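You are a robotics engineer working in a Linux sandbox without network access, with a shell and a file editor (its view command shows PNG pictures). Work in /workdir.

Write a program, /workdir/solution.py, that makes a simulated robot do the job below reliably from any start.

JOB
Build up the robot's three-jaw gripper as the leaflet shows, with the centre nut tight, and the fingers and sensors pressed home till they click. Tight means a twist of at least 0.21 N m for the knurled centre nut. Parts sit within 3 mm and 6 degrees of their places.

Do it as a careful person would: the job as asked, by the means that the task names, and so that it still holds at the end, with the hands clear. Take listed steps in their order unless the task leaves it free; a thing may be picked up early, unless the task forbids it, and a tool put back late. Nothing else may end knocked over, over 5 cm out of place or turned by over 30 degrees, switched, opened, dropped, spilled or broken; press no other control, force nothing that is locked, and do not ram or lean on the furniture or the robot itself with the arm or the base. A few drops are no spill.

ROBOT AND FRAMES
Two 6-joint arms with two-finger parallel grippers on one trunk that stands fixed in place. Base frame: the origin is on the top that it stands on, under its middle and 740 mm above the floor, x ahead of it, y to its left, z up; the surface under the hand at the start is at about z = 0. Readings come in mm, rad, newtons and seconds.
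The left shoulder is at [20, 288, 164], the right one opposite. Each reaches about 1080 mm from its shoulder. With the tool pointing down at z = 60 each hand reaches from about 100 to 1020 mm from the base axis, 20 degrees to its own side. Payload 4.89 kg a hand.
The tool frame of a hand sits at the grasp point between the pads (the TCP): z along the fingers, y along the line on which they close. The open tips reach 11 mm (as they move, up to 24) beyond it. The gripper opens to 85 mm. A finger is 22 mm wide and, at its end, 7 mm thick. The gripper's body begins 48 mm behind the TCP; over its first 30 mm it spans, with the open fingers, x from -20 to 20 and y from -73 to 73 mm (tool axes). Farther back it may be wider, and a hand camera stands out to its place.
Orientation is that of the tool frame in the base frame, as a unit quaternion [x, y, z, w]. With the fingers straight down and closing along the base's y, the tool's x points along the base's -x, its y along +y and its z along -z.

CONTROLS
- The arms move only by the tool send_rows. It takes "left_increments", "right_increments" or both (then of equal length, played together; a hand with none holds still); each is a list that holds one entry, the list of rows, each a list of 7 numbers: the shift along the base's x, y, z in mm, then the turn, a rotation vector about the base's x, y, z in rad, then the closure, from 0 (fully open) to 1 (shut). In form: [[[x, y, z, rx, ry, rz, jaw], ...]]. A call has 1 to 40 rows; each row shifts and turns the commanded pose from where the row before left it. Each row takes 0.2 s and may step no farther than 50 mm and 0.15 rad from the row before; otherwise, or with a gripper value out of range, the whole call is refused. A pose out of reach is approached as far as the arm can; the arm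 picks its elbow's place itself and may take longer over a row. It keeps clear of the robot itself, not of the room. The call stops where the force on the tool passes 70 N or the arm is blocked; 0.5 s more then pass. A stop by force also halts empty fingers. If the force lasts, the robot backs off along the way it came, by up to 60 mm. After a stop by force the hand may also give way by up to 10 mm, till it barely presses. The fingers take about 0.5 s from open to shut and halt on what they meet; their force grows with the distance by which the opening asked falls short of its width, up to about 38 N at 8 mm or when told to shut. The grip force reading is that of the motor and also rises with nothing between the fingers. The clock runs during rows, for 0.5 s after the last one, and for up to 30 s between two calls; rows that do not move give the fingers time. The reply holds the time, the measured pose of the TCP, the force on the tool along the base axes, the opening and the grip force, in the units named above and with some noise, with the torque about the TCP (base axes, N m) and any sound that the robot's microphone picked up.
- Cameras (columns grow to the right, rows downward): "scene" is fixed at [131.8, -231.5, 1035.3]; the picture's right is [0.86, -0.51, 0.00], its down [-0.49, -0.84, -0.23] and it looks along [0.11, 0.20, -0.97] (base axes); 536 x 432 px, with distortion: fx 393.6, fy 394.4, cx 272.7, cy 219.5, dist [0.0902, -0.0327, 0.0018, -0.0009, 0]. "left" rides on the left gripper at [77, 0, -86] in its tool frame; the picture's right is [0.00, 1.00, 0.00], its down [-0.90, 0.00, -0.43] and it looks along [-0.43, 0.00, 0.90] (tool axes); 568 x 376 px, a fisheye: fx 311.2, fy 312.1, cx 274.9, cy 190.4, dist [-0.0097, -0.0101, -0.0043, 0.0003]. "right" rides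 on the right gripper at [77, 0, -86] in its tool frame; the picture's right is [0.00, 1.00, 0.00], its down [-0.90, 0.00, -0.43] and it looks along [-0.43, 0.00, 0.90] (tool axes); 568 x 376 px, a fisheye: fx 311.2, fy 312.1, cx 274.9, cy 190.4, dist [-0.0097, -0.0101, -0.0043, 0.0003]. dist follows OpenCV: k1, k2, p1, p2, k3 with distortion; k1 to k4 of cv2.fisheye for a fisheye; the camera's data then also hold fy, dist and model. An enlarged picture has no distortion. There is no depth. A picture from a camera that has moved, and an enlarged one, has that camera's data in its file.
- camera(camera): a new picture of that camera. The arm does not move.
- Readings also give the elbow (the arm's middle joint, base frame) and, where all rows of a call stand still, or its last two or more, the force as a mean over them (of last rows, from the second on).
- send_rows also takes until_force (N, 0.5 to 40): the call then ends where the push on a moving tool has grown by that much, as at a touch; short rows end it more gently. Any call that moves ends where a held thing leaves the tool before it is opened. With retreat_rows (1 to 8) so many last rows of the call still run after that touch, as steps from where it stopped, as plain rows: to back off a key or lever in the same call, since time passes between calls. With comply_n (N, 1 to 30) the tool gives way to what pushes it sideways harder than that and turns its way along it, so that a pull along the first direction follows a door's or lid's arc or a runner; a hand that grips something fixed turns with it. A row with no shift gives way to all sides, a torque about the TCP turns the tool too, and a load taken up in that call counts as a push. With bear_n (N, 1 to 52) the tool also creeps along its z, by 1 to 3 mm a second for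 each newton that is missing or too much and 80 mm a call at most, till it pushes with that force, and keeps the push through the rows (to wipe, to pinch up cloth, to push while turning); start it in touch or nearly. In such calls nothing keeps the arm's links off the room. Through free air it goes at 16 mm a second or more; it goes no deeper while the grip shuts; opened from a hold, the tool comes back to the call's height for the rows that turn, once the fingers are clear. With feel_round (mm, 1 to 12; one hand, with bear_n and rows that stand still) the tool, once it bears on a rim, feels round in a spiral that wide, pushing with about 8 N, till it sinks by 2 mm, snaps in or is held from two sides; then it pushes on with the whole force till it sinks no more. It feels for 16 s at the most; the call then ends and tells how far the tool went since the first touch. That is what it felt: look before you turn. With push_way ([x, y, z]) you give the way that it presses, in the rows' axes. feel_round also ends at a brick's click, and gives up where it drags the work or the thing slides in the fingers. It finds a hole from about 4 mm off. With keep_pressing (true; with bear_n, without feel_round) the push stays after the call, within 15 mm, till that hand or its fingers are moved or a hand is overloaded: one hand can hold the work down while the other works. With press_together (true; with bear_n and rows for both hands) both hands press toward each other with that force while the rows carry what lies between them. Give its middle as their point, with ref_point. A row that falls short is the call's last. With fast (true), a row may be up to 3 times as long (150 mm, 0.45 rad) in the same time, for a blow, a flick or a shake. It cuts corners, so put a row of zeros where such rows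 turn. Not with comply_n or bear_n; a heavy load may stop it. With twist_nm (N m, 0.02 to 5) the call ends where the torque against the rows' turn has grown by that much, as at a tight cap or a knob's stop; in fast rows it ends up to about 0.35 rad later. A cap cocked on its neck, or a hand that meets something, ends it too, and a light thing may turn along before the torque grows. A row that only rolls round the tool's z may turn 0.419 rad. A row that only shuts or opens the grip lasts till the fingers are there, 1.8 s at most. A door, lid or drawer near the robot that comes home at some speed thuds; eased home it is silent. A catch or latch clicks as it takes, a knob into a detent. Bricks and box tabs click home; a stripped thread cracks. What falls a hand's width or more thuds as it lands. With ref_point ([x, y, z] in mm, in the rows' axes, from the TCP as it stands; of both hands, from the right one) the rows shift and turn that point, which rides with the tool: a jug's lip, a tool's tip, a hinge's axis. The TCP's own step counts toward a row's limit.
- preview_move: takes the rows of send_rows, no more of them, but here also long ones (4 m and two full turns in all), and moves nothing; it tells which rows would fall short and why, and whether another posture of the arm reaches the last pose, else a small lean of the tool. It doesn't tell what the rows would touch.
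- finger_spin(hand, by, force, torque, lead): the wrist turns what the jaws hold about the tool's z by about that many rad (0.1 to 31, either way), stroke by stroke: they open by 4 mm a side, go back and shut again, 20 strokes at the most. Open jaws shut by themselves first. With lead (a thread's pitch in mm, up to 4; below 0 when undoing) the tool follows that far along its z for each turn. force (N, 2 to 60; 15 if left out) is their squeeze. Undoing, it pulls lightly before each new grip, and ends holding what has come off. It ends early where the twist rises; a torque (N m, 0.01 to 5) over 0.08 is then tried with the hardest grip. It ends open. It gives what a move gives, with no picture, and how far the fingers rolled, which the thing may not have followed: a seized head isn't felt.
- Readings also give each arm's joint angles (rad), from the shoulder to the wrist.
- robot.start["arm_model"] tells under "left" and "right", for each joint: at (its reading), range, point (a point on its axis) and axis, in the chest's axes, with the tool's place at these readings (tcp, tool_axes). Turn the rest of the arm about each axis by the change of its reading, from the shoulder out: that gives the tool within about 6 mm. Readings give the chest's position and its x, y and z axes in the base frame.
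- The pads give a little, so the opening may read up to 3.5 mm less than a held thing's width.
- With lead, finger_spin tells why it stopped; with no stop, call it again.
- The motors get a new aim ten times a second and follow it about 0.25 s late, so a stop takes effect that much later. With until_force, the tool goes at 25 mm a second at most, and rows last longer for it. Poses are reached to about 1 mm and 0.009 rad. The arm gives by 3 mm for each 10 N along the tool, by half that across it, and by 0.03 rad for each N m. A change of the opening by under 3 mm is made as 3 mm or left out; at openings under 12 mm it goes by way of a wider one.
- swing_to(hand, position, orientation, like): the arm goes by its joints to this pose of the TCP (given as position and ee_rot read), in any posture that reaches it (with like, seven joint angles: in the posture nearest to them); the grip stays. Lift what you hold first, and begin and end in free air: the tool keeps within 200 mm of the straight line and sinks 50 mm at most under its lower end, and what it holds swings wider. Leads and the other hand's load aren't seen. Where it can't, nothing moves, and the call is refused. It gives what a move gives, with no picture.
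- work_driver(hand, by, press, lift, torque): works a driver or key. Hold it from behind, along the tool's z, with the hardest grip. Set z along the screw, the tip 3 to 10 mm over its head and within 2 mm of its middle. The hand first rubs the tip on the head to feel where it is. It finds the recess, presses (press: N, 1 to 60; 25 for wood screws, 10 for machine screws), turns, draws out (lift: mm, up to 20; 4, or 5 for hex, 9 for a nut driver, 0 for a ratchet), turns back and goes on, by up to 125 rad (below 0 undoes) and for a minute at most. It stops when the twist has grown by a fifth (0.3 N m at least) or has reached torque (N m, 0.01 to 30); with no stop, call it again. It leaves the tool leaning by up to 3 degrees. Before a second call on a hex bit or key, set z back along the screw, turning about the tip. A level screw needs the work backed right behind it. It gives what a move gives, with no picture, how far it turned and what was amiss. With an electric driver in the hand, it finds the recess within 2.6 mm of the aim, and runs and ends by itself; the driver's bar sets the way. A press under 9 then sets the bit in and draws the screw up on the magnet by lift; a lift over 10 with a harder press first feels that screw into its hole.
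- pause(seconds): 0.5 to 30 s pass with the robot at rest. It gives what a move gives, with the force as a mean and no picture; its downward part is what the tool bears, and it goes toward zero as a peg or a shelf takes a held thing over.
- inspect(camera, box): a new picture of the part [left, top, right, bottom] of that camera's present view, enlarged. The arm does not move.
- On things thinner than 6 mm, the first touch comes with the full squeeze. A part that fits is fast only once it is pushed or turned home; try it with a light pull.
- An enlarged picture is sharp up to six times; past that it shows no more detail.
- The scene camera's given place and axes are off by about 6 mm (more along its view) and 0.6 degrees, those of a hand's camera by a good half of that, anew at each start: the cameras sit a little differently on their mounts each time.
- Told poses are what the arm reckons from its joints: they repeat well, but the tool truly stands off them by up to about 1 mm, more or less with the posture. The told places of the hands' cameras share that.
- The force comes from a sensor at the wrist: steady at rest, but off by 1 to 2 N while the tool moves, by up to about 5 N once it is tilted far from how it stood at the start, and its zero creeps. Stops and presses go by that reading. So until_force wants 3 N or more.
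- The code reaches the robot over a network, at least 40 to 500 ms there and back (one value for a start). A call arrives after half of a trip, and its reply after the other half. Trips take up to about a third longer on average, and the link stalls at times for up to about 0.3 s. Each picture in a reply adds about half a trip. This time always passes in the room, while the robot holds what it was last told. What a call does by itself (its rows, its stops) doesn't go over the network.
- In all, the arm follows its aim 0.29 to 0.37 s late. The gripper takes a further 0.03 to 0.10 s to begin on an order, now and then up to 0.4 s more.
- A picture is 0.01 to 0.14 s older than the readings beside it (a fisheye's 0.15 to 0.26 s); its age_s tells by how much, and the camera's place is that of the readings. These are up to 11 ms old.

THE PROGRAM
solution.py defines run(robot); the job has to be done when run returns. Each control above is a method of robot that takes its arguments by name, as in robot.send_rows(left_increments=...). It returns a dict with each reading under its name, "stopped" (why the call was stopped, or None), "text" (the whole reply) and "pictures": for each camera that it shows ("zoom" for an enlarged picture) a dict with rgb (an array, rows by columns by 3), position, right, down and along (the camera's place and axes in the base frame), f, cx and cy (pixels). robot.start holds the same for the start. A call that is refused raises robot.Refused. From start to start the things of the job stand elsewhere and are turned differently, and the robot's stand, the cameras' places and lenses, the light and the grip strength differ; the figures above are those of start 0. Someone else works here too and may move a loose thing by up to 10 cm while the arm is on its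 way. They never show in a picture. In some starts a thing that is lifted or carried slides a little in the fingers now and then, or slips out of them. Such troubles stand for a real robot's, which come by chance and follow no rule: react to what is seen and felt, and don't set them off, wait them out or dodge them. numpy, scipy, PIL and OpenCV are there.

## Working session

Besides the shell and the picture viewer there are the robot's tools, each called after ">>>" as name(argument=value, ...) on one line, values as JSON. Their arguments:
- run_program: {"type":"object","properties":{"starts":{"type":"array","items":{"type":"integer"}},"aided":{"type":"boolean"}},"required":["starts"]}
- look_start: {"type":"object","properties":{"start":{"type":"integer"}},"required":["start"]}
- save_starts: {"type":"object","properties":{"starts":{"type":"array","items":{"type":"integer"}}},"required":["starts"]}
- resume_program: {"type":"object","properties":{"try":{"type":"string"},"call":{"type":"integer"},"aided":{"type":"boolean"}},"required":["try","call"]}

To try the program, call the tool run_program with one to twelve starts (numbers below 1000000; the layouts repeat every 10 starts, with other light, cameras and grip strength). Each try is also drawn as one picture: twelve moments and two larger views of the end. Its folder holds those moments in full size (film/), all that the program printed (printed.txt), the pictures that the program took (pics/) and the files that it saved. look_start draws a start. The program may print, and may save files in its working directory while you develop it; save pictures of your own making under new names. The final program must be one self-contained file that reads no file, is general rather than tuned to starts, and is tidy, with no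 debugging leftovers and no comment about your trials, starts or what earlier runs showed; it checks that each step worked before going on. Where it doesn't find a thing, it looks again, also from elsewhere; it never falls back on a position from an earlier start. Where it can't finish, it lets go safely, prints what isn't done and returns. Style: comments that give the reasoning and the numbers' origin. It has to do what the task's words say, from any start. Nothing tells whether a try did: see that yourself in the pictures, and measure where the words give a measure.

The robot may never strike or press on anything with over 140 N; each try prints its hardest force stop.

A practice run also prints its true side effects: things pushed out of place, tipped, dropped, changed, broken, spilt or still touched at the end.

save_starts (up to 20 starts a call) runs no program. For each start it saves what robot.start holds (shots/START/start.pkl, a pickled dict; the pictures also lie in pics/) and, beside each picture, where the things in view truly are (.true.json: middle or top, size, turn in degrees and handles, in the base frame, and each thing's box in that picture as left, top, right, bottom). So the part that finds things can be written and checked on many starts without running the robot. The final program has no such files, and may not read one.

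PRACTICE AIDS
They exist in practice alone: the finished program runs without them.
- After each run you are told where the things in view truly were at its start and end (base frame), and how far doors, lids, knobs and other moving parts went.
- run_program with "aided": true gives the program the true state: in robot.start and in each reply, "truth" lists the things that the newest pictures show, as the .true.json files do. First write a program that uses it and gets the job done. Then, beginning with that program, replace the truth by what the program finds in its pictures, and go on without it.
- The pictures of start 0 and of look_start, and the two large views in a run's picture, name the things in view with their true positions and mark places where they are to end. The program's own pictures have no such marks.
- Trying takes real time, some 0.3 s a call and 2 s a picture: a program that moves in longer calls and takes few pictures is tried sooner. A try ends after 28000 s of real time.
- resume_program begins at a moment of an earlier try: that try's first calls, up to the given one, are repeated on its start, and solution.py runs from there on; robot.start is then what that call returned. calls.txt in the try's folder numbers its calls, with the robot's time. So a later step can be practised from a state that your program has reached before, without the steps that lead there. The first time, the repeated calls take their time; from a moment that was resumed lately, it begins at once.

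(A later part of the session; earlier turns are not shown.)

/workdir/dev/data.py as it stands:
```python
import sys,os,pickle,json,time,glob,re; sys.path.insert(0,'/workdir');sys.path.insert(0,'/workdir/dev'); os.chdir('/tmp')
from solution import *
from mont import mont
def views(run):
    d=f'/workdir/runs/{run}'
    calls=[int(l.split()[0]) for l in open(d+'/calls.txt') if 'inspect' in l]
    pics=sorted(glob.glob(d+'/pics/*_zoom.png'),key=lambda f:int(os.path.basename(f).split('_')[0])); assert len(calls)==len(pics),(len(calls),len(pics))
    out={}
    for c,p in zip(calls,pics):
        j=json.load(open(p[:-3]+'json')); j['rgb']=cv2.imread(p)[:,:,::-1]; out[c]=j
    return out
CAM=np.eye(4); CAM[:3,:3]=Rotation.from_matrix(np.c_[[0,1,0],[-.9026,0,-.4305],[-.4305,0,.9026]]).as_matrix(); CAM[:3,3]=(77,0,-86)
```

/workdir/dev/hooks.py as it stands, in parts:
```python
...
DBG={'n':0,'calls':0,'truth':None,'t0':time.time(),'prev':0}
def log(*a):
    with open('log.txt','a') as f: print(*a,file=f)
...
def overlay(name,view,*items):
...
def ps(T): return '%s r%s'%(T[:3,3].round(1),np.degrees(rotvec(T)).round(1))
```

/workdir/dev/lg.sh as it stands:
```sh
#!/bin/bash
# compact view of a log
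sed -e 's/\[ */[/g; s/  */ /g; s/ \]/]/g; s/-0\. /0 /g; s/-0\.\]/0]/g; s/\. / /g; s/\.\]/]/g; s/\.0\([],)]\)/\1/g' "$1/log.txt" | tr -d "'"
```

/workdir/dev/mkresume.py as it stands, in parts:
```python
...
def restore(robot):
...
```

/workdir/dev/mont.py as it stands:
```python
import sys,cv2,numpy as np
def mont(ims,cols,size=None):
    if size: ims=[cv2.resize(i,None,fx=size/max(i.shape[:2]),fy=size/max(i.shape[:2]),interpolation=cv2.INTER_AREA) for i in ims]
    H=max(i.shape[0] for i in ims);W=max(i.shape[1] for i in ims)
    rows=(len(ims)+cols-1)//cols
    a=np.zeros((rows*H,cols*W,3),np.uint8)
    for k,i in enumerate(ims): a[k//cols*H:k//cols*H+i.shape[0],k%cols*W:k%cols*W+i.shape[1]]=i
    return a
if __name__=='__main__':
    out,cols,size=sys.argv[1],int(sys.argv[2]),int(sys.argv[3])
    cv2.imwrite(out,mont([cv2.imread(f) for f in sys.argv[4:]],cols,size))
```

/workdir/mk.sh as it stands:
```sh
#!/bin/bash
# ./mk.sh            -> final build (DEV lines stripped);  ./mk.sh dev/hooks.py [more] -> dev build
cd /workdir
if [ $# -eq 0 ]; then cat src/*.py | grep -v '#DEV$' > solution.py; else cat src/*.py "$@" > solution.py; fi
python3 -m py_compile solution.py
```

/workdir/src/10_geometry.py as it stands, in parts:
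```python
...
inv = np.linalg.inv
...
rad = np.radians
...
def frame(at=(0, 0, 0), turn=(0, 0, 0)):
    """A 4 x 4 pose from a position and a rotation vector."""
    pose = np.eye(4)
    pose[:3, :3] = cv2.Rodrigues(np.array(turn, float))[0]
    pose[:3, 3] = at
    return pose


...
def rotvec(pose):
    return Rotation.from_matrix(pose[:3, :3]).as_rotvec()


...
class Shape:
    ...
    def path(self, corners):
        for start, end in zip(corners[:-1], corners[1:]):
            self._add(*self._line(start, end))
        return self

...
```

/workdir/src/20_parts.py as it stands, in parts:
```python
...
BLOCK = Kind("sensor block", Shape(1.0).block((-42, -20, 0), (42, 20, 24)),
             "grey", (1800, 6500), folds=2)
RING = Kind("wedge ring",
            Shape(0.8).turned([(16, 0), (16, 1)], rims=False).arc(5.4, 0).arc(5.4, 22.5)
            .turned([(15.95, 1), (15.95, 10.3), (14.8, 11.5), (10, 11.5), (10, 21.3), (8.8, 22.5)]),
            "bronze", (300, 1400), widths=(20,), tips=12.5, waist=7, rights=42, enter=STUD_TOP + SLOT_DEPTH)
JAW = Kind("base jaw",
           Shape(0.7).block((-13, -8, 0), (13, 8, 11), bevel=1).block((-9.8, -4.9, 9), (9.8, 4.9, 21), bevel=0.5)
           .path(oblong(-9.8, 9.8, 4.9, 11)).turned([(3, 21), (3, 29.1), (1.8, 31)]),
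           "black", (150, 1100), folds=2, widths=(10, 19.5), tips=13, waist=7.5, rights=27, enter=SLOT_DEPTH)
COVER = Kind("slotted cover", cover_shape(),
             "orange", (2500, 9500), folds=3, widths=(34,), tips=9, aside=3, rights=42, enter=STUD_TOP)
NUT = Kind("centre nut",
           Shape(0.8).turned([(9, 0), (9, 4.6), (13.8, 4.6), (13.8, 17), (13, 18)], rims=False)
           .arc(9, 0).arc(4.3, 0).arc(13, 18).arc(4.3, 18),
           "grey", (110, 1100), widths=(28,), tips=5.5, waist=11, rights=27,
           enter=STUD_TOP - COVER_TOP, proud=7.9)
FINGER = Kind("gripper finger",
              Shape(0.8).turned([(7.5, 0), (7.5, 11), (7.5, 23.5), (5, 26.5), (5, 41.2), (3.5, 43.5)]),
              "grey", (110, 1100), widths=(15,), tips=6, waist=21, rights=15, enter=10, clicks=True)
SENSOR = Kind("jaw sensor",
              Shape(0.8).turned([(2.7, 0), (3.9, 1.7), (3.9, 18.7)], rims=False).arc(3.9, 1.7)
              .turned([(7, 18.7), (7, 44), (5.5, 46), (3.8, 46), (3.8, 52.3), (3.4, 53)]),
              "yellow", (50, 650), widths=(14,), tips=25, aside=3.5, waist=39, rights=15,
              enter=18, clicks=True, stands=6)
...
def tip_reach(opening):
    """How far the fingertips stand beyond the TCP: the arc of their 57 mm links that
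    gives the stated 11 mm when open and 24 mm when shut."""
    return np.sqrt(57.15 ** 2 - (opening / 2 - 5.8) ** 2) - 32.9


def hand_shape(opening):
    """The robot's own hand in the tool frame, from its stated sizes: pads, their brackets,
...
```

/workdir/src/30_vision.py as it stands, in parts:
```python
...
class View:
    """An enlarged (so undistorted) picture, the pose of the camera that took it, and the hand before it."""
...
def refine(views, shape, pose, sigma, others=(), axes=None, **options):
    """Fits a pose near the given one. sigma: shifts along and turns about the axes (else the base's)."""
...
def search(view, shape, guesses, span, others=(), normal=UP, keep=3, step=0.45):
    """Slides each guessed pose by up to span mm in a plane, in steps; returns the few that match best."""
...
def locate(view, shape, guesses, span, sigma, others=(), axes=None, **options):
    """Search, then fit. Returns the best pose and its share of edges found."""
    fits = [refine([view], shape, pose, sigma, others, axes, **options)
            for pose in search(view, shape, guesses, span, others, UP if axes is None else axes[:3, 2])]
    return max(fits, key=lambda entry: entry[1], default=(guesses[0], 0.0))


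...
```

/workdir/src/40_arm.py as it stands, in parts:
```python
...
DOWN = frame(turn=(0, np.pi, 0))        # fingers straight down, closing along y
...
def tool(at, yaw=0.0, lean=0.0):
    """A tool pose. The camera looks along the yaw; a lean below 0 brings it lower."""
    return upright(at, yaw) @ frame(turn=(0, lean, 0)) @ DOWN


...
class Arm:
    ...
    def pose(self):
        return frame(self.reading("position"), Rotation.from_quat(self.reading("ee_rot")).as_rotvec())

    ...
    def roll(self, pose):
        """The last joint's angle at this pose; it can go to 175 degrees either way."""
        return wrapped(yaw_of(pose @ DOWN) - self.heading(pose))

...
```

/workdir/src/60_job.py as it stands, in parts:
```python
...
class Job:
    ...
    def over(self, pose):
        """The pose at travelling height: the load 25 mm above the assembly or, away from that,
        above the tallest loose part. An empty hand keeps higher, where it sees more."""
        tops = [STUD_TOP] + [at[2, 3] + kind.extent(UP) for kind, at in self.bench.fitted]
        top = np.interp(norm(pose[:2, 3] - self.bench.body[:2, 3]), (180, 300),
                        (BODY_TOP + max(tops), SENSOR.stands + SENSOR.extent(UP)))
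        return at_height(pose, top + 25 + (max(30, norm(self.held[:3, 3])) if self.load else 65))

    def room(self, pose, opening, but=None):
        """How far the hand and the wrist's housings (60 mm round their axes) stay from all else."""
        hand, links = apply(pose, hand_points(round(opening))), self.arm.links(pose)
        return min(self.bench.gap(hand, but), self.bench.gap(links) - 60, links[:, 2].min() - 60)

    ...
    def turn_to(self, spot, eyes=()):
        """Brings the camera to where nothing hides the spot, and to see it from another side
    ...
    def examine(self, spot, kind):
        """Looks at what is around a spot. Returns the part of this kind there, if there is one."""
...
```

```bash
cd /workdir; dev/lg.sh runs/015_start33 | awk '/=== step 5/,/=== step 6/' | grep -v "^ #\|preview" | cut -c1-230 | head -50; echo ......; dev/lg.sh runs/015_start33 | awk '/=== step 8/,0' | grep -v "^ #" | cut -c1-230 | uniq -c | head -60
```

```text
=== step 5 call 160 t=312 real=561
 sight [(nut, [99, 115, 10], 1)]
centre nut right table [98.9 114.4 0] r[0 0 0] 0.85 hold [5.6 3.3 31.3] r[-20.9 -5.6 -148.7] lean -16 cost -1.1 w 28
 gripped 27.5 37.5 [0.8 0.4 0.5] [0.1 0.4 -0.2] r[0 0.1 0]
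 in hand [-0.6 0.4 -0.4] r[0 0.1 0.2] 0.93 | swung [-0.8 0.3 -0.6] r[0.1 0.4 0] 0.95 27.5
 ref [0.2 0 0] swing [0.1 -0.1 -0.2] 0.93
 TRUE-known [1.1 0 -0.3] TRUE-est [0.9 0.6 -0.3] tilt 0
SETBACK the centre nut has to be put down for a better hold call 171
 truth [([100, 115, 34], [24, 43], -93, 0)]
 in hand [-0.4 -0.2 -0.3] r[0 0.1 0.1] 0.95 | swung [-0.6 -0.4 -0.5] r[0 0.4 0] 0.97 27.5
 slide [0 0 0] swing [0 -0.1 -0.1] 0.95
 TRUE-known [1.2 0.6 -0.7] TRUE-est [1.2 0.6 -0.7] tilt 0
 set down [200 120.4 -0.1] r[0.1 0.2 0.3] tilt 0 height -0.1
 seated [-1.5 1.1 0] r[0 0 0] 0.18
 seated [0.9 -1.6 0] r[0 0 0] 0.16
 seated [1.9 1.9 0] r[0 -0.1 0] 0.14
 sight []
 sight [(nut, [200, 121, 10], 0.89)]
centre nut right table [200 120.9 -0.1] r[0 0 0] 0.86 hold [0 0 29.2] r[0 0 120] lean 0 cost -2.0 w 28
 gripped 27.5 37.8 [0.9 0 0.9] [-0.3 0 -0.9] r[0.3 0.3 0.1]
 in hand [-0.9 -0.2 -0.6] r[0 0.1 0] 0.97 | swung [-0.9 -0.2 -0.5] r[-0.2 0.2 0] 0.98 27.5
 ref [0.1 0 0] swing [-0.1 0 0] 0.97
 TRUE-known [1.3 -0.4 -0.1] TRUE-est [1.2 -1.2 -0.1] tilt 0
SETBACK stopped in row 6 (right hand): the held thing left the tool; the commanded pose is now the measured one call 205
 truth [([198, 117, 9], [0, 18], -94, 0)]
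 seated [1 0.7 0] r[0 0 0] 0.15
 seated [-1.9 -1.2 0] r[0 0 0] 0.18
 seated [-0.3 4.2 0] r[0 -0.1 0] 0.17
 sight []
 sight [(block, [112, 242, 12], 0), (sensor, [114, 219, 35], 0), (sensor, [107, 262, 35], 0), (nut, [199, 116, 10], 0)]
 sight [(finger, [285, -400, 23], 0), (finger, [230, -215, 23], 0), (finger, [198, 107, 23], 0), (finger, [103, -318, 23], 0)]
 sight [(nut, [197, 118, 10], 0.91)]
centre nut right table [196.7 117.9 -0.1] r[0 0 0] 0.88 hold [0 0 29.2] r[0 0 150] lean 0 cost -2.0 w 28
 gripped 28.2 38.1 [0.6 0.2 1] [0.3 -0.1 0.4] r[0.2 0.3 0]
 in hand [-0.2 0 -0.5] r[0 0 0] 0.96 | swung [-0.1 -0.1 -0.5] r[-0.1 -0.1 0] 0.96 28.2
 ref [0.2 0 0] swing [0 0 0] 0.96
 TRUE-known [1.5 0.1 -0.1] TRUE-est [1.4 0 -0.1] tilt 0
 in hand [-0.3 -0.6 -0.7] r[0 0 0] 0.98 | swung [-0.3 -0.5 -0.8] r[0.1 -0.1 0] 0.98 28.2
 slide [0.1 0 0.6] swing [0 0 0] 0.98
 TRUE-known [1 -0.1 -0.4] TRUE-est [1 -0.7 -1.1] tilt 0
 body [-0.1 -0.1 0] r[0 0 0] 1.0
 touch [-0.3 0.2 6.5] r[0.1 0 -0.2] call 242
 truth [([260, -50, 99], [90, 108], -166, 0)]
 truth [([260, -50, 95], [86, 104], -26, 0)]
 truth [([260, -50, 95], [86, 104], -163, 0)]
 truth [([260, -50, 95], [86, 104], -164, 0)]
 seated [-0.1 0.1 0] r[0.1 0.6 0] 0.87
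 truth [([260, -50, 95], [86, 104], -164, 0)]
=== step 6 call 262 t=659 real=1162
......
      1 === step 8 call 368 t=799 real=1457
      1  sight [(finger, [104, -320, 23], 0.81)]
     48  preview: the arm would meet the robots body
      1  sight [(block, [113, 242, 12], 0), (sensor, [114, 219, 35], 0), (sensor, [107, 262, 35], 0)]
      1  sight [(finger, [103, -318, 23], 0)]
      1  sight [(finger, [104, -320, 23], 0.79)]
     48  preview: the arm would meet the robots body
      6  sight []
      1 SETBACK no gripper finger was found within reach call 498
      1  truth [([291, -50, 99], [77, 121], 172, 0), ([105, -319, 22], [0, 44], -61, 0), ([244, -23, 99], [77, 121], -90, 0)]
      1  seated [-3.4 -0.9 0] r[0.2 0.1 0] 0.2
      1  seated [-1.2 1.9 0] r[-0.2 0.1 0] 0.3
      1  seated [-2.6 3.6 0] r[-0.1 -0.1 0] 0.17
      1  sight []
      1  sight [(finger, [104, -320, 23], 0.84)]
     48  preview: the arm would meet the robots body
      1  sight [(block, [113, 242, 12], 0), (sensor, [114, 219, 35], 0), (sensor, [107, 262, 35], 0)]
      1  sight [(finger, [102, -318, 23], 0)]
      1  sight [(finger, [105, -320, 23], 0.82)]
     48  preview: the arm would meet the robots body
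      6  sight []
      1 SETBACK no gripper finger was found within reach call 643
      1  truth [([291, -50, 99], [77, 121], 172, 0), ([105, -319, 22], [0, 44], -61, 0), ([244, -23, 99], [77, 121], -90, 0)]
      1  seated [-3.6 -0.9 0] r[0.3 0.2 0] 0.24
      1  seated [-1.2 1.9 0] r[-0.1 0.1 0] 0.26
      1  seated [-2.7 4.1 0] r[0.2 0.2 0] 0.19
      1  sight []
      1  sight [(finger, [104, -320, 23], 0.81)]
     48  preview: the arm would meet the robots body
      1  sight [(block, [113, 242, 12], 0), (sensor, [114, 219, 35], 0), (sensor, [107, 262, 35], 0)]
      1  sight [(finger, [103, -317, 23], 0)]
      1  sight [(finger, [104, -320, 23], 0.82)]
     48  preview: the arm would meet the robots body
      6  sight []
      1 SETBACK no gripper finger was found within reach call 788
      1  truth [([291, -50, 99], [77, 121], 172, 0), ([105, -319, 22], [0, 44], -61, 0), ([244, -23, 99], [77, 121], -90, 0)]
      1  seated [-3.3 1.5 0] r[-0.1 0.1 0] 0.27
      1  seated [-0.6 1.9 0] r[0 0 0] 0.25
      1  seated [-2.7 4 0] r[-0.1 -0.1 0] 0.2
      1  sight []
      1  sight [(finger, [104, -320, 23], 0.81)]
     48  preview: the arm would meet the robots body
      1  sight [(block, [113, 243, 12], 0), (sensor, [114, 219, 35], 0), (sensor, [107, 262, 35], 0)]
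      1  sight [(finger, [103, -317, 23], 0)]
      1  sight [(finger, [104, -320, 23], 0.83)]
     48  preview: the arm would meet the robots body
      5  sight []
      1  sight [(finger, [324, -59, 23], 0)]
      1  study gripper finger [313.8 -72.8 36.3] r[0 179.3 10.5] centre [313.9 -70.3 14.7] tilt 173 0.43 standing 0.31 call 937
      1  TRUE []
      1 SETBACK no gripper finger was found within reach call 937
      1  truth [([291, -50, 99], [77, 121], 172, 0), ([105, -319, 22], [0, 44], -61, 0), ([244, -23, 99], [77, 121], -90, 0)]
      1  seated [3 -0.7 0] r[0 -0.1 0] 0.12
      1  seated [-3.5 1.1 0] r[0.1 -0.1 0] 0.13
      1  seated [-0.8 2 0] r[0 -0.1 0] 0.24
      1  sight []
      1  sight [(finger, [104, -320, 23], 0.84)]
     48  preview: the arm would meet the robots body
      1  sight [(block, [113, 243, 12], 0), (sensor, [114, 220, 35], 0), (sensor, [107, 263, 35], 0)]
      1  sight [(finger, [103, -318, 23], 0)]
```

```bash
cd /workdir && dev/lg.sh runs/015_start35 | grep "=== \|SETBACK\|table\|preview\|set down\|study\| TRUE \[" | cut -c1-200 | uniq -c | head -80
```

```text
      1 === step 0 call 23 t=64 real=118
      1 wedge ring right table [211.2 98.9 -0.3] r[0 -0.1 0] 0.63 hold [0 0 36.6] r[0 0 90] lean 0 cost -2.0 w 20
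      1 === step 1 call 44 t=100 real=198
      1 base jaw right table [385.5 86.4 0] r[0 0 86.8] 0.74 hold [0 0 37.2] r[0 0 0] lean 0 cost -2.0 w 10
      1 === step 2 call 68 t=141 real=281
      1 base jaw right table [289.5 166.4 0] r[0 0 84] 0.7 hold [0 0 37.2] r[0 0 0] lean 0 cost -1.2 w 10
      1 === step 3 call 88 t=175 real=345
      1 base jaw right table [377 255 -0.1] r[0 0 87.2] 0.64 hold [0 0 37.1] r[0 0 -90] lean 0 cost 1.9 w 19.5
      1 SETBACK the base jaw has to be put down for a better hold call 99
      1  set down [360.1 160.1 -0.5] r[0.1 0.1 87.4] tilt 0 height -0.5
      1 base jaw right table [360.3 160.3 -0.1] r[0 -0.1 87.9] 0.73 hold [0 0 37.2] r[0 0 0] lean 0 cost -2.0 w 10
      1 === step 4 call 141 t=258 real=488
      1 slotted cover right table [260 -123.5 0.1] r[0 0.1 109.4] 0.85 hold [-1.5 2.6 32.1] r[0 0 -60] lean 0 cost -2.0 w 34
      1 === step 5 call 162 t=299 real=575
      1 centre nut right table [244.1 176.4 -0.1] r[0 0 0] 0.88 hold [0 0 29.2] r[0 0 60] lean 0 cost -2.0 w 28
      1 === step 6 call 193 t=489 real=878
      1 gripper finger left table [106.1 -195.2 -0.1] r[0 0.1 0] 0.82 hold [0 0 30.2] r[0 0 -150] lean 0 cost -2.0 w 15
      1 === step 7 call 218 t=542 real=979
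      1 gripper finger left table [209.6 -238.5 -0.1] r[0 0.1 0] 0.81 hold [0 0 30.2] r[0 0 180] lean 0 cost -2.0 w 15
      1 === step 8 call 241 t=581 real=1067
      1 gripper finger left table [344.1 -327.3 0] r[-0.1 0 0] 0.91 hold [0 0 30.2] r[0 0 -60] lean 0 cost -2.0 w 15
      1 SETBACK the gripper finger has to be put down for a better hold call 259
      1  set down [360.2 -280.3 6.1] r[-0.5 1.1 -30] tilt 1 height 5.9
      1 SETBACK the left arm fell short call 271
      1  study gripper finger [363.2 -282.6 7.8] r[70.8 68.7 -70.5] centre [362.5 -304.3 7.7] tilt 90 0.8 standing 0.24 call 293
      1  TRUE [(finger, [363, -305, 7], 90)]
      4  preview: joint 3 at its end (1 is at the shoulder)
      1 gripper finger left table [363.6 -282.5 7.6] r[70.8 68.7 -70.4] 0.82 hold [-18.9 0 20.9] r[0 -90.3 0] lean 0 cost 11.5 w 15.0
      1 SETBACK the gripper finger has to be put down for a better hold call 305
      1  set down [280.2 -279.8 7.9] r[71.2 68.7 -70.6] tilt 90 height 0.2
      1  study gripper finger [280 -280.6 8.1] r[71.6 67.4 -69.5] centre [279.2 -302.4 7.9] tilt 90 0.63 standing 0.31 call 339
      1  TRUE [(finger, [279, -303, 7], 90)]
      4  preview: joint 3 at its end (1 is at the shoulder)
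      1 gripper finger left table [280 -280.3 7.6] r[71.7 67.5 -69.5] 0.85 hold [-18.9 0.5 24.9] r[-1.2 -90.3 -1.2] lean 0 cost 10.2 w 15.0
      1 SETBACK the gripper finger has to be put down for a better hold call 351
      1  set down [319.7 -279.6 7.5] r[2.7 90.1 -0.6] tilt 90 height -0.1
      1  study gripper finger [320.4 -279.8 8.2] r[1.6 91.3 -2.1] centre [342.1 -280.7 7.7] tilt 91 0.6 standing 0.25 call 380
      1  TRUE [(finger, [342, -282, 7], 90)]
      1 gripper finger left table [320.2 -279.6 8] r[1.5 91.3 -2] 0.92 hold [-18.9 -0.1 20.6] r[0.3 -91.3 0.3] lean 0 cost 9.7 w 15.0
      1 SETBACK the gripper finger has to be put down for a better hold call 388
      1  set down [319.9 -239.8 6.7] r[1 91 -2] tilt 91 height -1.3
      1  study gripper finger [320.4 -239.7 7.9] r[1.5 90.9 -2] centre [342.1 -240.5 7.6] tilt 91 0.82 standing 0.25 call 418
      1  TRUE [(finger, [342, -241, 7], 90)]
      1 gripper finger left table [320.6 -239.6 7.8] r[1.6 90.8 -2.2] 0.63 hold [-22.1 -0.1 26.3] r[84.2 0.3 -158.7] lean -35 cost 7.0 w 15.0
      1 SETBACK the gripper finger has to be put down for a better hold call 426
      1  set down [400.2 -280.7 0.8] r[-1 0.2 26.9] tilt 1 height 0.7
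      1 gripper finger left table [401 -280.3 -0.1] r[-0.1 0 0] 0.88 hold [0 0 30.2] r[0 0 -60] lean 0 cost -2.0 w 15
      1 === step 9 call 475 t=1019 real=1919
      1  study jaw sensor [192.3 328.1 6] r[0.2 0 0] centre [192.3 328.1 32.5] tilt 0 0.91 standing 0.82 call 484
      1  TRUE [(block, [180, 309, 12], 0)]
      1 jaw sensor right table [192.5 328.2 6] r[0.1 0 0] 0.9 hold [3.5 0 49.2] r[0 0 180] lean 0 cost -1.1 w 14
      1 === step 10 call 504 t=1085 real=2031
      1 jaw sensor right table [168.5 291.4 5.8] r[0.1 0 0] 0.88 hold [0 -3.5 49.2] r[0 0 90] lean 0 cost -1.4 w 14
```

```bash
cd /workdir && dev/lg.sh runs/015_start35 | awk '/=== step 8/,/call 293/' | cut -c1-330; cat dev/mkresume.py; cat dev/exp4.py
```

```text
=== step 8 call 241 t=581 real=1067
 sight []
 sight []
 sight [(finger, [344, -327, 23], 0.83)]
gripper finger left table [344.1 -327.3 0] r[-0.1 0 0] 0.91 hold [0 0 30.2] r[0 0 -60] lean 0 cost -2.0 w 15
 gripped 14.8 23.3 [0.7 0 0.5] [0 0 0.5] r[0 -0.3 0.3]
 in hand [-1.6 -0.8 -1.3] r[0 0 0] 0.29 | swung [-1.3 -1.2 0.4] r[-27.1 -14.1 -0.3] 0.52 14.8
 ref [5.4 0 0.3] swing [1.2 -30.5 0.3] 0.52
 TRUE-known [-0.6 -0.5 -0.3] TRUE-est [-11.7 0.8 -2.2] tilt 0
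SETBACK the gripper finger has to be put down for a better hold call 259
 truth [([291, 0, 99], [77, 121], -118, 0), ([245, 27, 99], [77, 121], 51, 0), ([344, -328, 47], [25, 69], -62, 0)]
 in hand [1.8 0.5 3.8] r[0 0.1 -0.1] 0.54 | swung [1.7 0.5 3.9] r[0.1 0.2 0] 0.54 14.8
 slide [0.1 0.1 -1.6] swing [0 0 0.1] 0.54
 TRUE-known [-11.7 1.1 -2.1] TRUE-est [-11.8 -0.9 -0.5] tilt 31
 set down [360.2 -280.3 6.1] r[-0.5 1.1 -30] tilt 1 height 5.9
 #269 t=621 send_rows: left hand out of reach, approached as far as the arm can: row 2 (row 2: joint 3 at its end (1 is at the shoulder); short by 12.0 mm and 0.0 rad)
 #270 t=622 send_rows: left hand out of reach, approached as far as the arm can: row 1 (row 1: joint 3 at its end (1 is at the shoulder); short by 10.0 mm and 0.017 rad)
 #271 t=622 send_rows: left hand out of reach, approached as far as the arm can: row 1 (row 1: joint 3 at its end (1 is at the shoulder); short by 8.0 mm and 0.0 rad)
SETBACK the left arm fell short call 271
 truth [([291, 0, 99], [77, 121], -118, 0), ([245, 27, 99], [77, 121], 51, 0), ([363, -305, 7], [-3, 18], 178, 90)]
 seated [-0.5 2.8 0] r[0.2 -0.1 0] 0.27
 seated [-1.3 -2.1 0] r[0.6 0.1 0] 0.28
 seated [3.2 3.6 0] r[0 0 0] 0.13
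 sight []
 sight [(finger, [367, -301, 23], 0), (finger, [367, -286, 23], 0)]
 study gripper finger [363.2 -282.6 7.8] r[70.8 68.7 -70.5] centre [362.5 -304.3 7.7] tilt 90 0.8 standing 0.24 call 293
"""usage: mkresume.py RUN STEP -> dev/resume.py with restore(robot); prints call number"""
import sys,pickle,base64,json,numpy as np
run,step=sys.argv[1],int(sys.argv[2])
d=pickle.load(open(f'/workdir/runs/{run}/snap{step:02d}.pkl','rb'))
d['lens']={s:json.load(open(f'/workdir/runs/{sys.argv[3] if len(sys.argv)>3 else run}/pics/000_{s}.json')) for s in ('left','right')}
open('/workdir/dev/resume.py','w').write('''
def restore(robot):
    import base64
    d=pickle.loads(base64.b64decode(%r))
    K={k.name:k for k in (BLOCK,RING,JAW,COVER,NUT,FINGER,SENSOR)}
    st=robot.start
    st['arm_model']={s:{'point':[[60,y,0]]} for s,y in (('left',420),('right',-420))}
    st['pictures']={s:dict(d['lens'][s],rgb=np.zeros((376,568,3),np.uint8)) for s in ('left','right')}
    job=Job(robot); DBG['job']=job; DBG['calls']=d['call']
    for a in job.arms:
        a.mount,a.body,a.closure,a.camera=d['arms'][a.side]
        if a.side==d['arm']: job.arm=a
    b=job.bench; b.body=d['body']; b.furniture.cones=d['cones']
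    b.fitted=[(K[n],p) for n,p in d['fitted']]; b.loose=[Part(K[n],p,s) for n,p,s in d['loose']]
    if d.get('load'): job.load=Part(K[d['load'][0]],d['load'][1]); job.held=d['load'][2]
    return job
'''%base64.b64encode(pickle.dumps(d)))
print('call',d['call'])

def run(robot):
    job=restore(robot); arm=job.arm
    def yaw():
        job.link.call('camera',camera=arm.side); t=[t for t in DBG['truth'] if 'nut' in t['name']][0]; return t['yaw']
    arm.move(raised(arm.pose,2)); arm.open_to(0); r0=arm.roll(arm.pose)
    def rep(tag,r): print(tag,round(np.degrees(arm.roll(arm.pose)-r0),1),arm.reading('moment')[2],yaw(),job.link.heard,(r['stopped'] or '')[:70])
    for i in range(6):
        rep('undo',arm.send([[0,0,0,0,0,0.03,1]]*(2+2*i)))
    for tq in (.05,.1,.15,.2,.24,.28,.32,.36,.4,.45):
        arm.open_to(36); arm.open_to(0)
        rep('tq %g'%tq,arm.send([[0,0,0,0,0,-0.02,1]]*(40 if tq<.2 else 15),twist_nm=tq))
```

```bash
cd /workdir/runs/015_start35 && ls o02[4-9]*; python3 /workdir/dev/mont.py /tmp/m.png 3 520 o025*_table.jpg o025*_hand.jpg o026*_hand.jpg o0293*; for s in 31 32 33 35; do ../../dev/lg.sh ../015_start$s | grep "in hand" | awk '{for(i=1;i<=NF;i++) if($i=="|") printf "%s/%s ", $(i-1), $(NF-1)}'; echo; done
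```

```text
o0241_seated.jpg
o0244_sight.jpg
o0247_sight.jpg
o0250_sight.jpg
o0253_table.jpg
o0258_hand.jpg
o0264_hand.jpg
o0276_seated.jpg
o0279_seated.jpg
o0283_seated.jpg
o0286_sight.jpg
o0289_sight.jpg
o0293_study0.jpg
o0293_study1.jpg
0.79/0.79 0.78/0.78 0.58/0.61 0.5/0.52 0.54/0.55 0.5/0.66 0.55/0.58 0.51/0.6 0.84/0.84 0.86/0.86 0.83/0.91 0.83/0.94 0.81/0.83 0.8/0.55 0.67/0.74 0.7/0.57 0.28/0.34 0.76/0.61 0.64/0.7 0.73/0.74 0.76/0.76 0.68/0.69 
0.64/0.65 0.79/0.79 0.66/0.66 0.49/0.62 0.7/0.71 0.72/0.72 0.68/0.69 0.65/0.59 0.88/0.89 0.89/0.89 0.93/0.92 0.98/0.97 0.76/0.75 0.71/0.71 0.64/0.69 0.65/0.59 0.64/0.74 0.65/0.77 0.64/0.67 0.78/0.78 0.58/0.58 0.71/0.75 
0.79/0.79 0.71/0.83 0.66/0.61 0.67/0.7 0.64/0.55 0.61/0.66 0.53/0.63 0.65/0.68 0.67/0.69 0.84/0.83 0.84/0.84 0.93/0.95 0.95/0.97 0.97/0.98 0.96/0.96 0.98/0.98 0.77/0.79 0.67/0.56 0.57/0.75 0.56/0.58 
0.79/0.8 0.78/0.78 0.55/0.6 0.63/0.63 0.56/0.59 0.57/0.65 0.84/0.87 0.78/0.79 0.54/0.55 0.58/0.71 0.87/0.87 0.85/0.85 0.93/0.96 0.94/0.97 0.61/0.78 0.38/0.81 0.77/0.78 0.77/0.58 0.29/0.52 0.54/0.54 0.81/0.8 0.75/0.78 0.82/0.83 0.8/0.82 0.75/0.84 0.72/0.78 0.78/0.84 0.69/0.68 0.62/0.82 0.64/0.38 0.58/0.57 0.65/0.65 0.61/0.65 0.71/0.84 
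```

View /tmp/m.png

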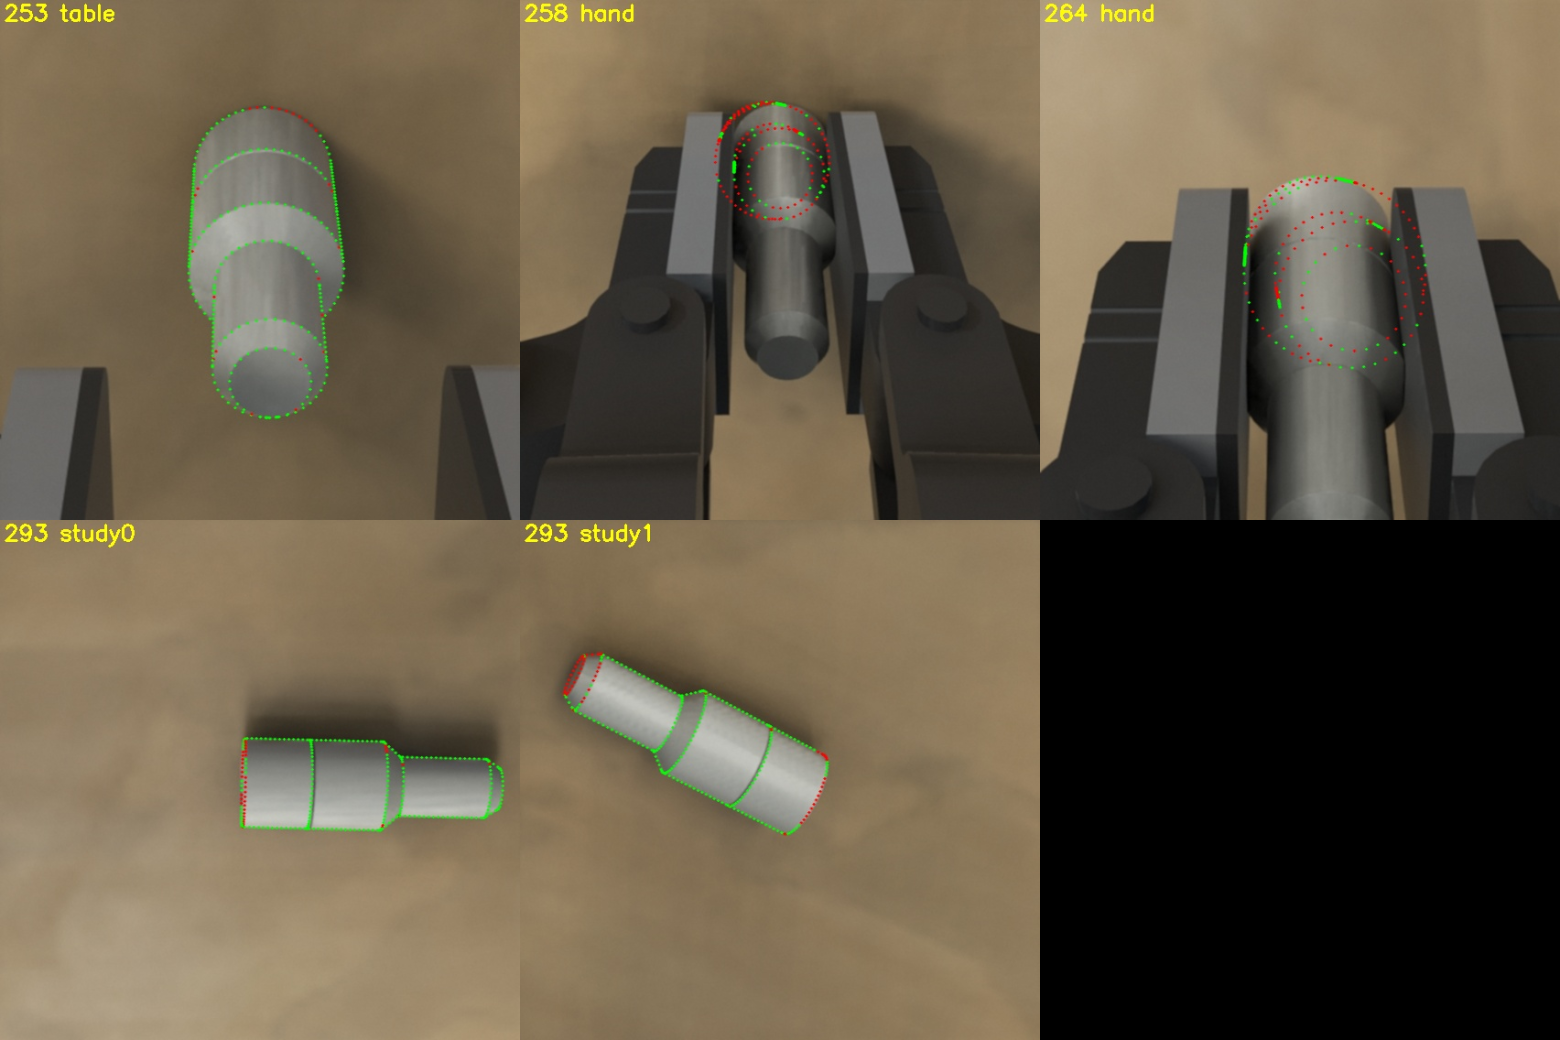

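```bash
cd /workdir && grep -h "TRUE-known" runs/01[1-5]*/log.txt | awk '{print $NF}' | sort | uniq -c; cat > dev/t_ref.py <<'E'
from data import *
K={k.name:k for k in (BLOCK,RING,JAW,COVER,NUT,FINGER,SENSOR)}
num=lambda s:np.array(s.split(),float)
def cases(run):
    V=views(run); d=f'/workdir/runs/{run}'; snap=pickle.load(open(d+'/snap00.pkl','rb'))
    hands=sorted(int(os.path.basename(f)[1:5]) for f in glob.glob(d+'/o*_hand.jpg')); i=0
    for l in open(d+'/log.txt'):
        m=re.match(r'(.*) (left|right) table \[(.*?)\] r\[(.*?)\]',l)
        if m: kind=K[m[1]]; side=m[2]; P=frame(num(m[3]),rad(num(m[4]))); first=True
        if l.startswith('  in hand'):
            mount,_,_,cam=snap['arms'][side]; v=View(V[hands[i]],np.eye(4)); T=v.pose@inv(cam); op=float(l.split()[-1])
            v=View(V[hands[i]],mount,(hand_shape(op+2.5),T))
            if first: held=inv(T)@P
            yield hands[i],kind,v,T,T@held,op,not first
            i+=1; first=False
if __name__=='__main__':
  for run in sys.argv[1:]:
    for c,kind,v,T,known,op,lifted in cases(run):
        pads=T@frame((0,0,tip_reach(op)-5))
        def rel(p): return '%s r%s'%((pads[:3,:3].T@(p@inv(known)@pads-pads)[:3,3]).round(1),np.degrees(pads[:3,:3].T@rotvec(p@inv(known))).round(1))
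        if lifted: continue
        a=locate(v,kind.shape,[known],3.5,(2,1.5,2,.003,.003,.01),axes=pads)
        b=refine([v],kind.shape,known,(2,1.5,2,.003,.003,.01),axes=pads)
        e=locate(v,kind.shape,[known],3.5,(2,1.5,2,.012,.008,.012),axes=pads)
        print(run[-2:],c,kind.name[-6:],'%.2f %.2f %.2f'%(a[1],b[1],e[1]),rel(a[0]),rel(b[0]),rel(e[0]))
        DBG['calls']=c; overlay('ref'+run[-2:],v,(kind.shape,a[0],[]))
E
cd dev; python3 t_ref.py 015_start31 015_start35 | tr -s ' '
```

```text
     95 0
     26 1
      1 3
      1 30
      1 31
      6 90
      1 91
31 33 e ring 0.79 0.79 0.79 [-0.4 1.3 0.8] r[-0. -0. -0.] [-0.4 1.3 0.8] r[-0. -0. 0.] [-0.4 1.3 0.8] r[-0. -0. 0.]
31 58 se jaw 0.57 0.57 0.59 [-1.5 0.1 2.5] r[-0.1 -0. 0.4] [-1.5 0.1 2.5] r[-0.1 -0. 0.3] [-1.5 0.1 2.5] r[-0.3 -0. 0. ]
31 105 se jaw 0.54 0.54 0.58 [-1.7 0.5 2.7] r[-0. -0. -0.] [-1.7 0.5 2.7] r[-0. -0. -0.] [-1.6 0.5 2.6] r[-0.2 -0.1 -0.2]
31 125 se jaw 0.54 0.54 0.55 [-1.2 -0.2 2.3] r[-0. -0. -0.4] [-1.2 -0.2 2.3] r[-0. -0. -0.4] [-1.2 -0.3 2.2] r[-0.1 -0.1 -0.4]
31 148 cover 0.84 0.84 0.84 [-0. -0.3 0.8] r[ 0. -0.1 -0.3] [-0. -0.3 0.8] r[ 0. -0.1 0.4] [-0. -0.3 0.8] r[ 0. -0.2 -0.4]
31 171 re nut 0.83 0.83 0.88 [0.2 0.4 0.3] r[-0.1 -0. 0. ] [0.2 0.4 0.3] r[-0.1 -0. 0. ] [0.2 0.5 0.3] r[-0.6 -0. 0. ]
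31 204 finger 0.80 0.80 0.82 [-0.2 -0.1 0.4] r[0.1 0. 0. ] [-0.2 -0.1 0.4] r[0.1 0. 0. ] [-0.2 -0.1 0.5] r[0.1 0.1 0. ]
31 227 finger 0.59 0.64 0.60 [ 0.1 1.1 -0.1] r[ 0.1 0. -0. ] [ 0.1 1. -0.1] r[ 0.2 0. -0. ] [0. 1.3 0. ] r[-0.3 0.1 0. ]
31 253 finger 0.73 0.73 0.77 [-0. 0.5 0.2] r[ 0.3 -0. 0. ] [-0. 0.5 0.2] r[ 0.3 -0. 0. ] [-0.1 0.5 0.3] r[0.5 0.1 0. ]
31 280 sensor 0.65 0.30 0.70 [0.4 1.3 0. ] r[ 0.1 0. -0. ] [ 0.5 0.6 -0.3] r[ 0. -0. -0.] [0.2 1.2 0.3] r[ 0.4 0.1 -0. ]
31 308 sensor 0.76 0.76 0.76 [-0.5 0.7 0.9] r[ 0.1 -0. -0. ] [-0.5 0.7 0.9] r[ 0.1 -0. -0. ] [-0.5 0.7 0.9] r[ 0.1 -0. 0. ]
35 34 e ring 0.78 0.78 0.79 [-0.3 -1.2 0.8] r[0.1 0. 0. ] [-0.3 -1.2 0.8] r[0.1 0. 0. ] [-0.3 -1.2 0.8] r[0.2 0. 0. ]
35 54 se jaw 0.56 0.57 0.57 [-2.5 -1.1 2.9] r[-0. -0. -0.1] [-2.5 -1.1 2.9] r[ 0. -0. -0.2] [-1.1 -1.1 1.4] r[-0.5 0. -0.1]
35 78 se jaw 0.51 0.51 0.52 [-1.7 -0.8 2.5] r[-0. -0. 0.4] [-1.7 -0.8 2.5] r[-0. -0. 0.4] [-1.8 -0.8 2.5] r[-0.2 -0.1 0.2]
35 98 se jaw 0.84 0.84 0.86 [-1.1 0.6 2.2] r[ 0. 0.1 -0.1] [-1.1 0.6 2.2] r[ 0. 0.1 -0.1] [-1.1 0.6 2.3] r[ 0. 0.3 -0.1]
35 131 se jaw 0.50 0.54 0.52 [-0.8 -0.8 1.5] r[-0. 0. 0.4] [-0.5 -0.8 1.1] r[-0. 0. 0.2] [-0.8 -0.8 1.5] r[-0.1 0.1 0.2]
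35 151 cover 0.85 0.87 0.88 [ 0.1 -0.5 0.6] r[-0. -0. -0.1] [ 0.1 -0.5 0.6] r[-0. -0. 0.4] [ 0.1 -0.5 0.6] r[-0. -0. -0.3]
35 172 re nut 0.93 0.93 0.96 [-0.5 -0.3 0.7] r[ 0.1 0. -0. ] [-0.5 -0.3 0.7] r[ 0.1 0. -0. ] [-0.5 -0.4 0.7] r[ 0.5 0. -0. ]
35 205 finger 0.64 0.66 0.77 [-0.3 -0.7 0.8] r[0.1 0. 0. ] [-0.4 -0.6 0.9] r[0.1 0. 0. ] [-0.4 -0.9 0.9] r[0.6 0.1 0. ]
35 228 finger 0.77 0.77 0.77 [-0.4 -0.2 0.9] r[ 0. 0. -0.] [-0.4 -0.2 0.9] r[ 0. 0. -0.] [-0.5 -0.2 1. ] r[ 0.1 0.1 -0. ]
35 258 finger 0.36 0.89 0.36 [ 0.1 -1.5 1.5] r[-0.1 -0. 0. ] [-0.5 0.2 1.2] r[-0.1 0. 0. ] [ 0.1 -1.5 1.5] r[-0.2 -0.1 0. ]
35 304 finger 0.81 0.81 0.80 [-0. -0.1 0.9] r[0. 0.1 0.3] [-0. -0.1 1. ] r[0. 0.1 0.3] [ 0.1 -0.1 0.8] r[0. 0.2 0.3]
35 350 finger 0.83 0.82 0.82 [-0.3 0.4 0.8] r[0. 0.1 0.1] [-0.3 0.4 0.8] r[0. 0.1 0.1] [-0.1 0.4 0.6] r[0. 0.2 0.1]
35 387 finger 0.74 0.74 0.80 [-0. 1. 0.] r[-0. -0.1 -0.1] [-0. 1. 0.] r[-0. -0.1 -0.1] [-0.1 1. 0.1] r[-0. -0.4 -0.1]
35 425 finger 0.79 0.79 0.82 [-0.8 -0.6 1.7] r[-0. 0.1 -0.4] [-0.8 -0.5 1.7] r[-0. 0.1 -0.4] [-0.6 -0.6 1.5] r[-0.2 0.3 -0.3]
35 461 finger 0.69 0.37 0.83 [-0.5 1.5 1. ] r[0. 0. 0.] [ 2.3 -0.6 -2.7] r[0.1 0. 0. ] [-0.5 1. 1.1] r[1.1 0.2 0. ]
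35 491 sensor 0.58 0.58 0.58 [-0.6 -0.4 0.8] r[0.1 0. 0. ] [-0.6 -0.3 0.8] r[0.1 0. 0. ] [-0.6 -0.4 0.9] r[0.4 0.2 0. ]
35 515 sensor 0.61 0.61 0.66 [-0.8 -0.9 0.8] r[-0. 0. 0.] [-0.8 -0.9 0.8] r[-0. 0. 0.] [-0.4 -0.7 0.4] r[-0.4 0. 0. ]
```

```bash
cd /workdir/runs/015_start33 && ls film | head -20; ls o03[67]*; python3 /workdir/dev/mont.py /tmp/m.png 3 520 o037*_sight.jpg $(ls film/* | sed -n '5p;6p'); cd ..; for r in 01[1-4]_start*3; do echo $r; grep "finger.*table" $r/log.txt | cut -c1-170; done
```

```text
00_0s.png
01_79s.png
02_138s.png
03_279s.png
04_535s.png
05_793s.png
06_1033s.png
07_1230s.png
08_1559s.png
09_1917s.png
10_2074s.png
11_2240s.png
o0368_seated.jpg
o0371_sight.jpg
014_start23
gripper finger left table [ 232.7 -216.5   -0.2] r[-0.1  0.   0. ] 0.95 hold [-0.   0.  30.2] r[ -0.  -0. -60.]
gripper finger left table [ 286.8 -401.2    0.2] r[-0.   0.1  0. ] 0.96 hold [ 0.   0.  30.2] r[  -0.   -0. -120.]
```

View /tmp/m.png

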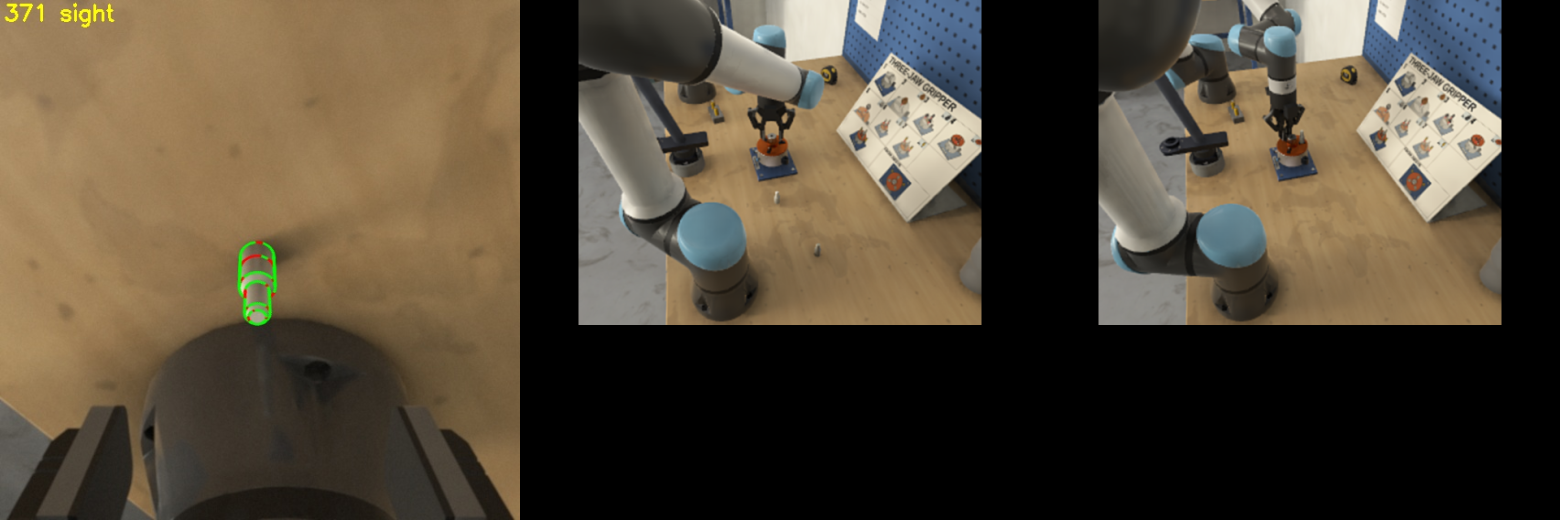

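```bash
cd /workdir && python3 dev/mkresume.py 015_start33 8 && cat > dev/exp5.py <<'E'

def run(robot):
    job=restore(robot); arm=job.arm
    spot=np.array([104,-320,15.]); print(job.turn_to(spot),ps(arm.pose@DOWN))
    part=job.examine(spot,FINGER)
    for lean in (0,-8,-16,-30,8,16,30):
        out=[]
        for yaw in range(-180,180,30):
            g=tool((104,-320,8),rad(yaw),rad(lean))@frame((0,0,-24))
            if abs(arm.roll(g))>rad(172): out.append('%d:roll'%yaw); continue
            rows=arm.rows([job.over(g),g],300,.7)
            r=robot.preview_move(left_increments=[rows]); m=re.search(r'\(row (\d+): ([^;]*);([^)]*)',r['text'])
            out.append('%d:%s/%d'%(yaw,'ok' if not m else 'x%s/%d'%(m[1],len(rows)),job.room(g,26,part)))
            if m and yaw==0 and lean==0: print(r['text'][:700])
        print(lean,' '.join(out))
E
./mk.sh dev/hooks.py dev/resume.py dev/exp5.py
```

```text
call 368
```

>>> resume_program(try="015_start33", call=368, aided=true)

```text
start 33: the program ran to its end; ended at 823 s after 87 calls; force stops 0; side effects: none; picture: runs/016_start33/film.png
truly, at the start (base frame, mm): bronze wedge ring middle [150.0, 32.0, 11.0], turned -120.0 degrees; base jaw middle [296.0, 88.0, 16.0], turned -117.0 degrees; base jaw middle [353.0, 143.0, 16.0], turned -68.0 degrees; base jaw middle [390.0, 260.0, 16.0], turned -93.0 degrees; slotted cover middle [372.0, -152.0, 9.0], turned -93.0 degrees; knurled centre nut middle [101.0, 114.0, 9.0], turned -93.0 degrees; gripper finger middle [233.0, -215.0, 22.0], turned -69.0 degrees; gripper finger middle [105.0, -319.0, 22.0], turned -61.0 degrees; gripper finger middle [287.0, -400.0, 22.0], turned -106.0 degrees; jaw sensor middle [111.0, 265.0,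 33.0], turned -81.0 degrees; jaw sensor middle [118.0, 222.0, 33.0], turned -81.0 degrees; lid middle [615.0, -550.0, 160.0], turned -90.0 degrees; leaflet middle [629.0, -158.0, 133.0], turned -86.0 degrees; travel mug middle [615.0, -550.0, 77.0], turned -90.0 degrees
truly, at the end (base frame, mm): bronze wedge ring middle [260.0, -50.0, 67.0], turned -152.0 degrees; base jaw middle [291.0, -50.0, 72.0], turned -1.0 degrees; base jaw middle [244.0, -23.0, 72.0], turned 119.0 degrees; base jaw middle [244.0, -77.0, 72.0], turned -121.0 degrees; slotted cover middle [260.0, -50.0, 77.0], turned -91.0 degrees; knurled centre nut middle [260.0, -50.0, 95.0], turned -164.0 degrees; gripper finger middle [291.0, -50.0, 99.0], turned 172.0 degrees; gripper finger middle [105.0, -319.0, 22.0], turned -61.0 degrees; gripper finger middle [244.0, -23.0, 99.0], turned -90.0 degrees; jaw sensor middle [111.0, 265.0, 33.0], turned -81.0 degrees; jaw sensor middle [118.0, 222.0, 33.0], turned -81.0 degrees
True [ 123.5 -286.6  148.2] r[ -16.6   -9.8 -118.7]
left hand would fall short: row 2, 3, 4, 5 (row 2: the arm would meet the other arm; short by 2.0 mm and 0.105 rad; no clear posture reaches the last pose from here)
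0 -180:x2/3/-30 -150:x2/3/-27 -120:x1/2/-27 -90:x3/3/-27 -60:x2/3/-27 -30:x2/4/-28 0:x2/5/-30 30:x3/6/-37 60:x2/6/-68 90:x2/7/-58 120:x2/5/-27 150:x2/4/-28
-8 -180:x2/3/-24 -150:x2/2/-2 -120:x2/2/2 -90:x2/2/0 -60:x2/3/-15 -30:x2/4/-28 0:x2/5/-36 30:x2/5/-50 60:x2/6/-74 90:x2/7/-57 120:x2/5/-42 150:x2/4/-28
-16 -180:x2/3/-17 -150:x2/2/4 -120:x2/2/20 -90:x2/2/15 -60:x2/3/-9 -30:x2/4/-26 0:x2/4/-36 30:x2/5/-66 60:x2/6/-84 90:x2/7/-77 120:x2/5/-48 150:x2/4/-28
-30 -180:x2/3/-9 -150:x3/3/13 -120:x2/2/17 -90:ok/-11 -60:x2/3/-7 -30:x3/4/-19 0:x3/5/-36 30:x3/6/-69 60:x2/6/-104 90:x2/7/-92 120:x3/5/-48 150:x2/4/-27
8 -180:x3/4/-36 -150:x2/3/-50 -120:x1/2/-57 -90:x2/3/-54 -60:x3/4/-42 -30:x2/4/-28 0:x2/5/-24 30:x3/6/-37 60:x3/7/-54 90:x2/7/-53 120:x2/5/-15 150:x2/4/-28
16 -180:x2/4/-36 -150:x2/3/-66 -120:x1/2/-84 -90:x2/3/-77 -60:x2/4/-48 -30:x3/5/-28 0:x2/5/-17 30:x3/6/-33 60:x3/7/-38 90:x3/8/-41 120:x2/5/-13 150:x3/5/-26
30 -180:x2/4/-36 -150:x1/3/-69 -120:x2/3/-104 -90:x1/3/-92 -60:x2/4/-48 -30:x2/5/-27 0:x3/6/-9 30:x2/6/-14 60:x3/7/-7 90:x3/8/-13 120:x3/6/-9 150:x3/5/-19
```

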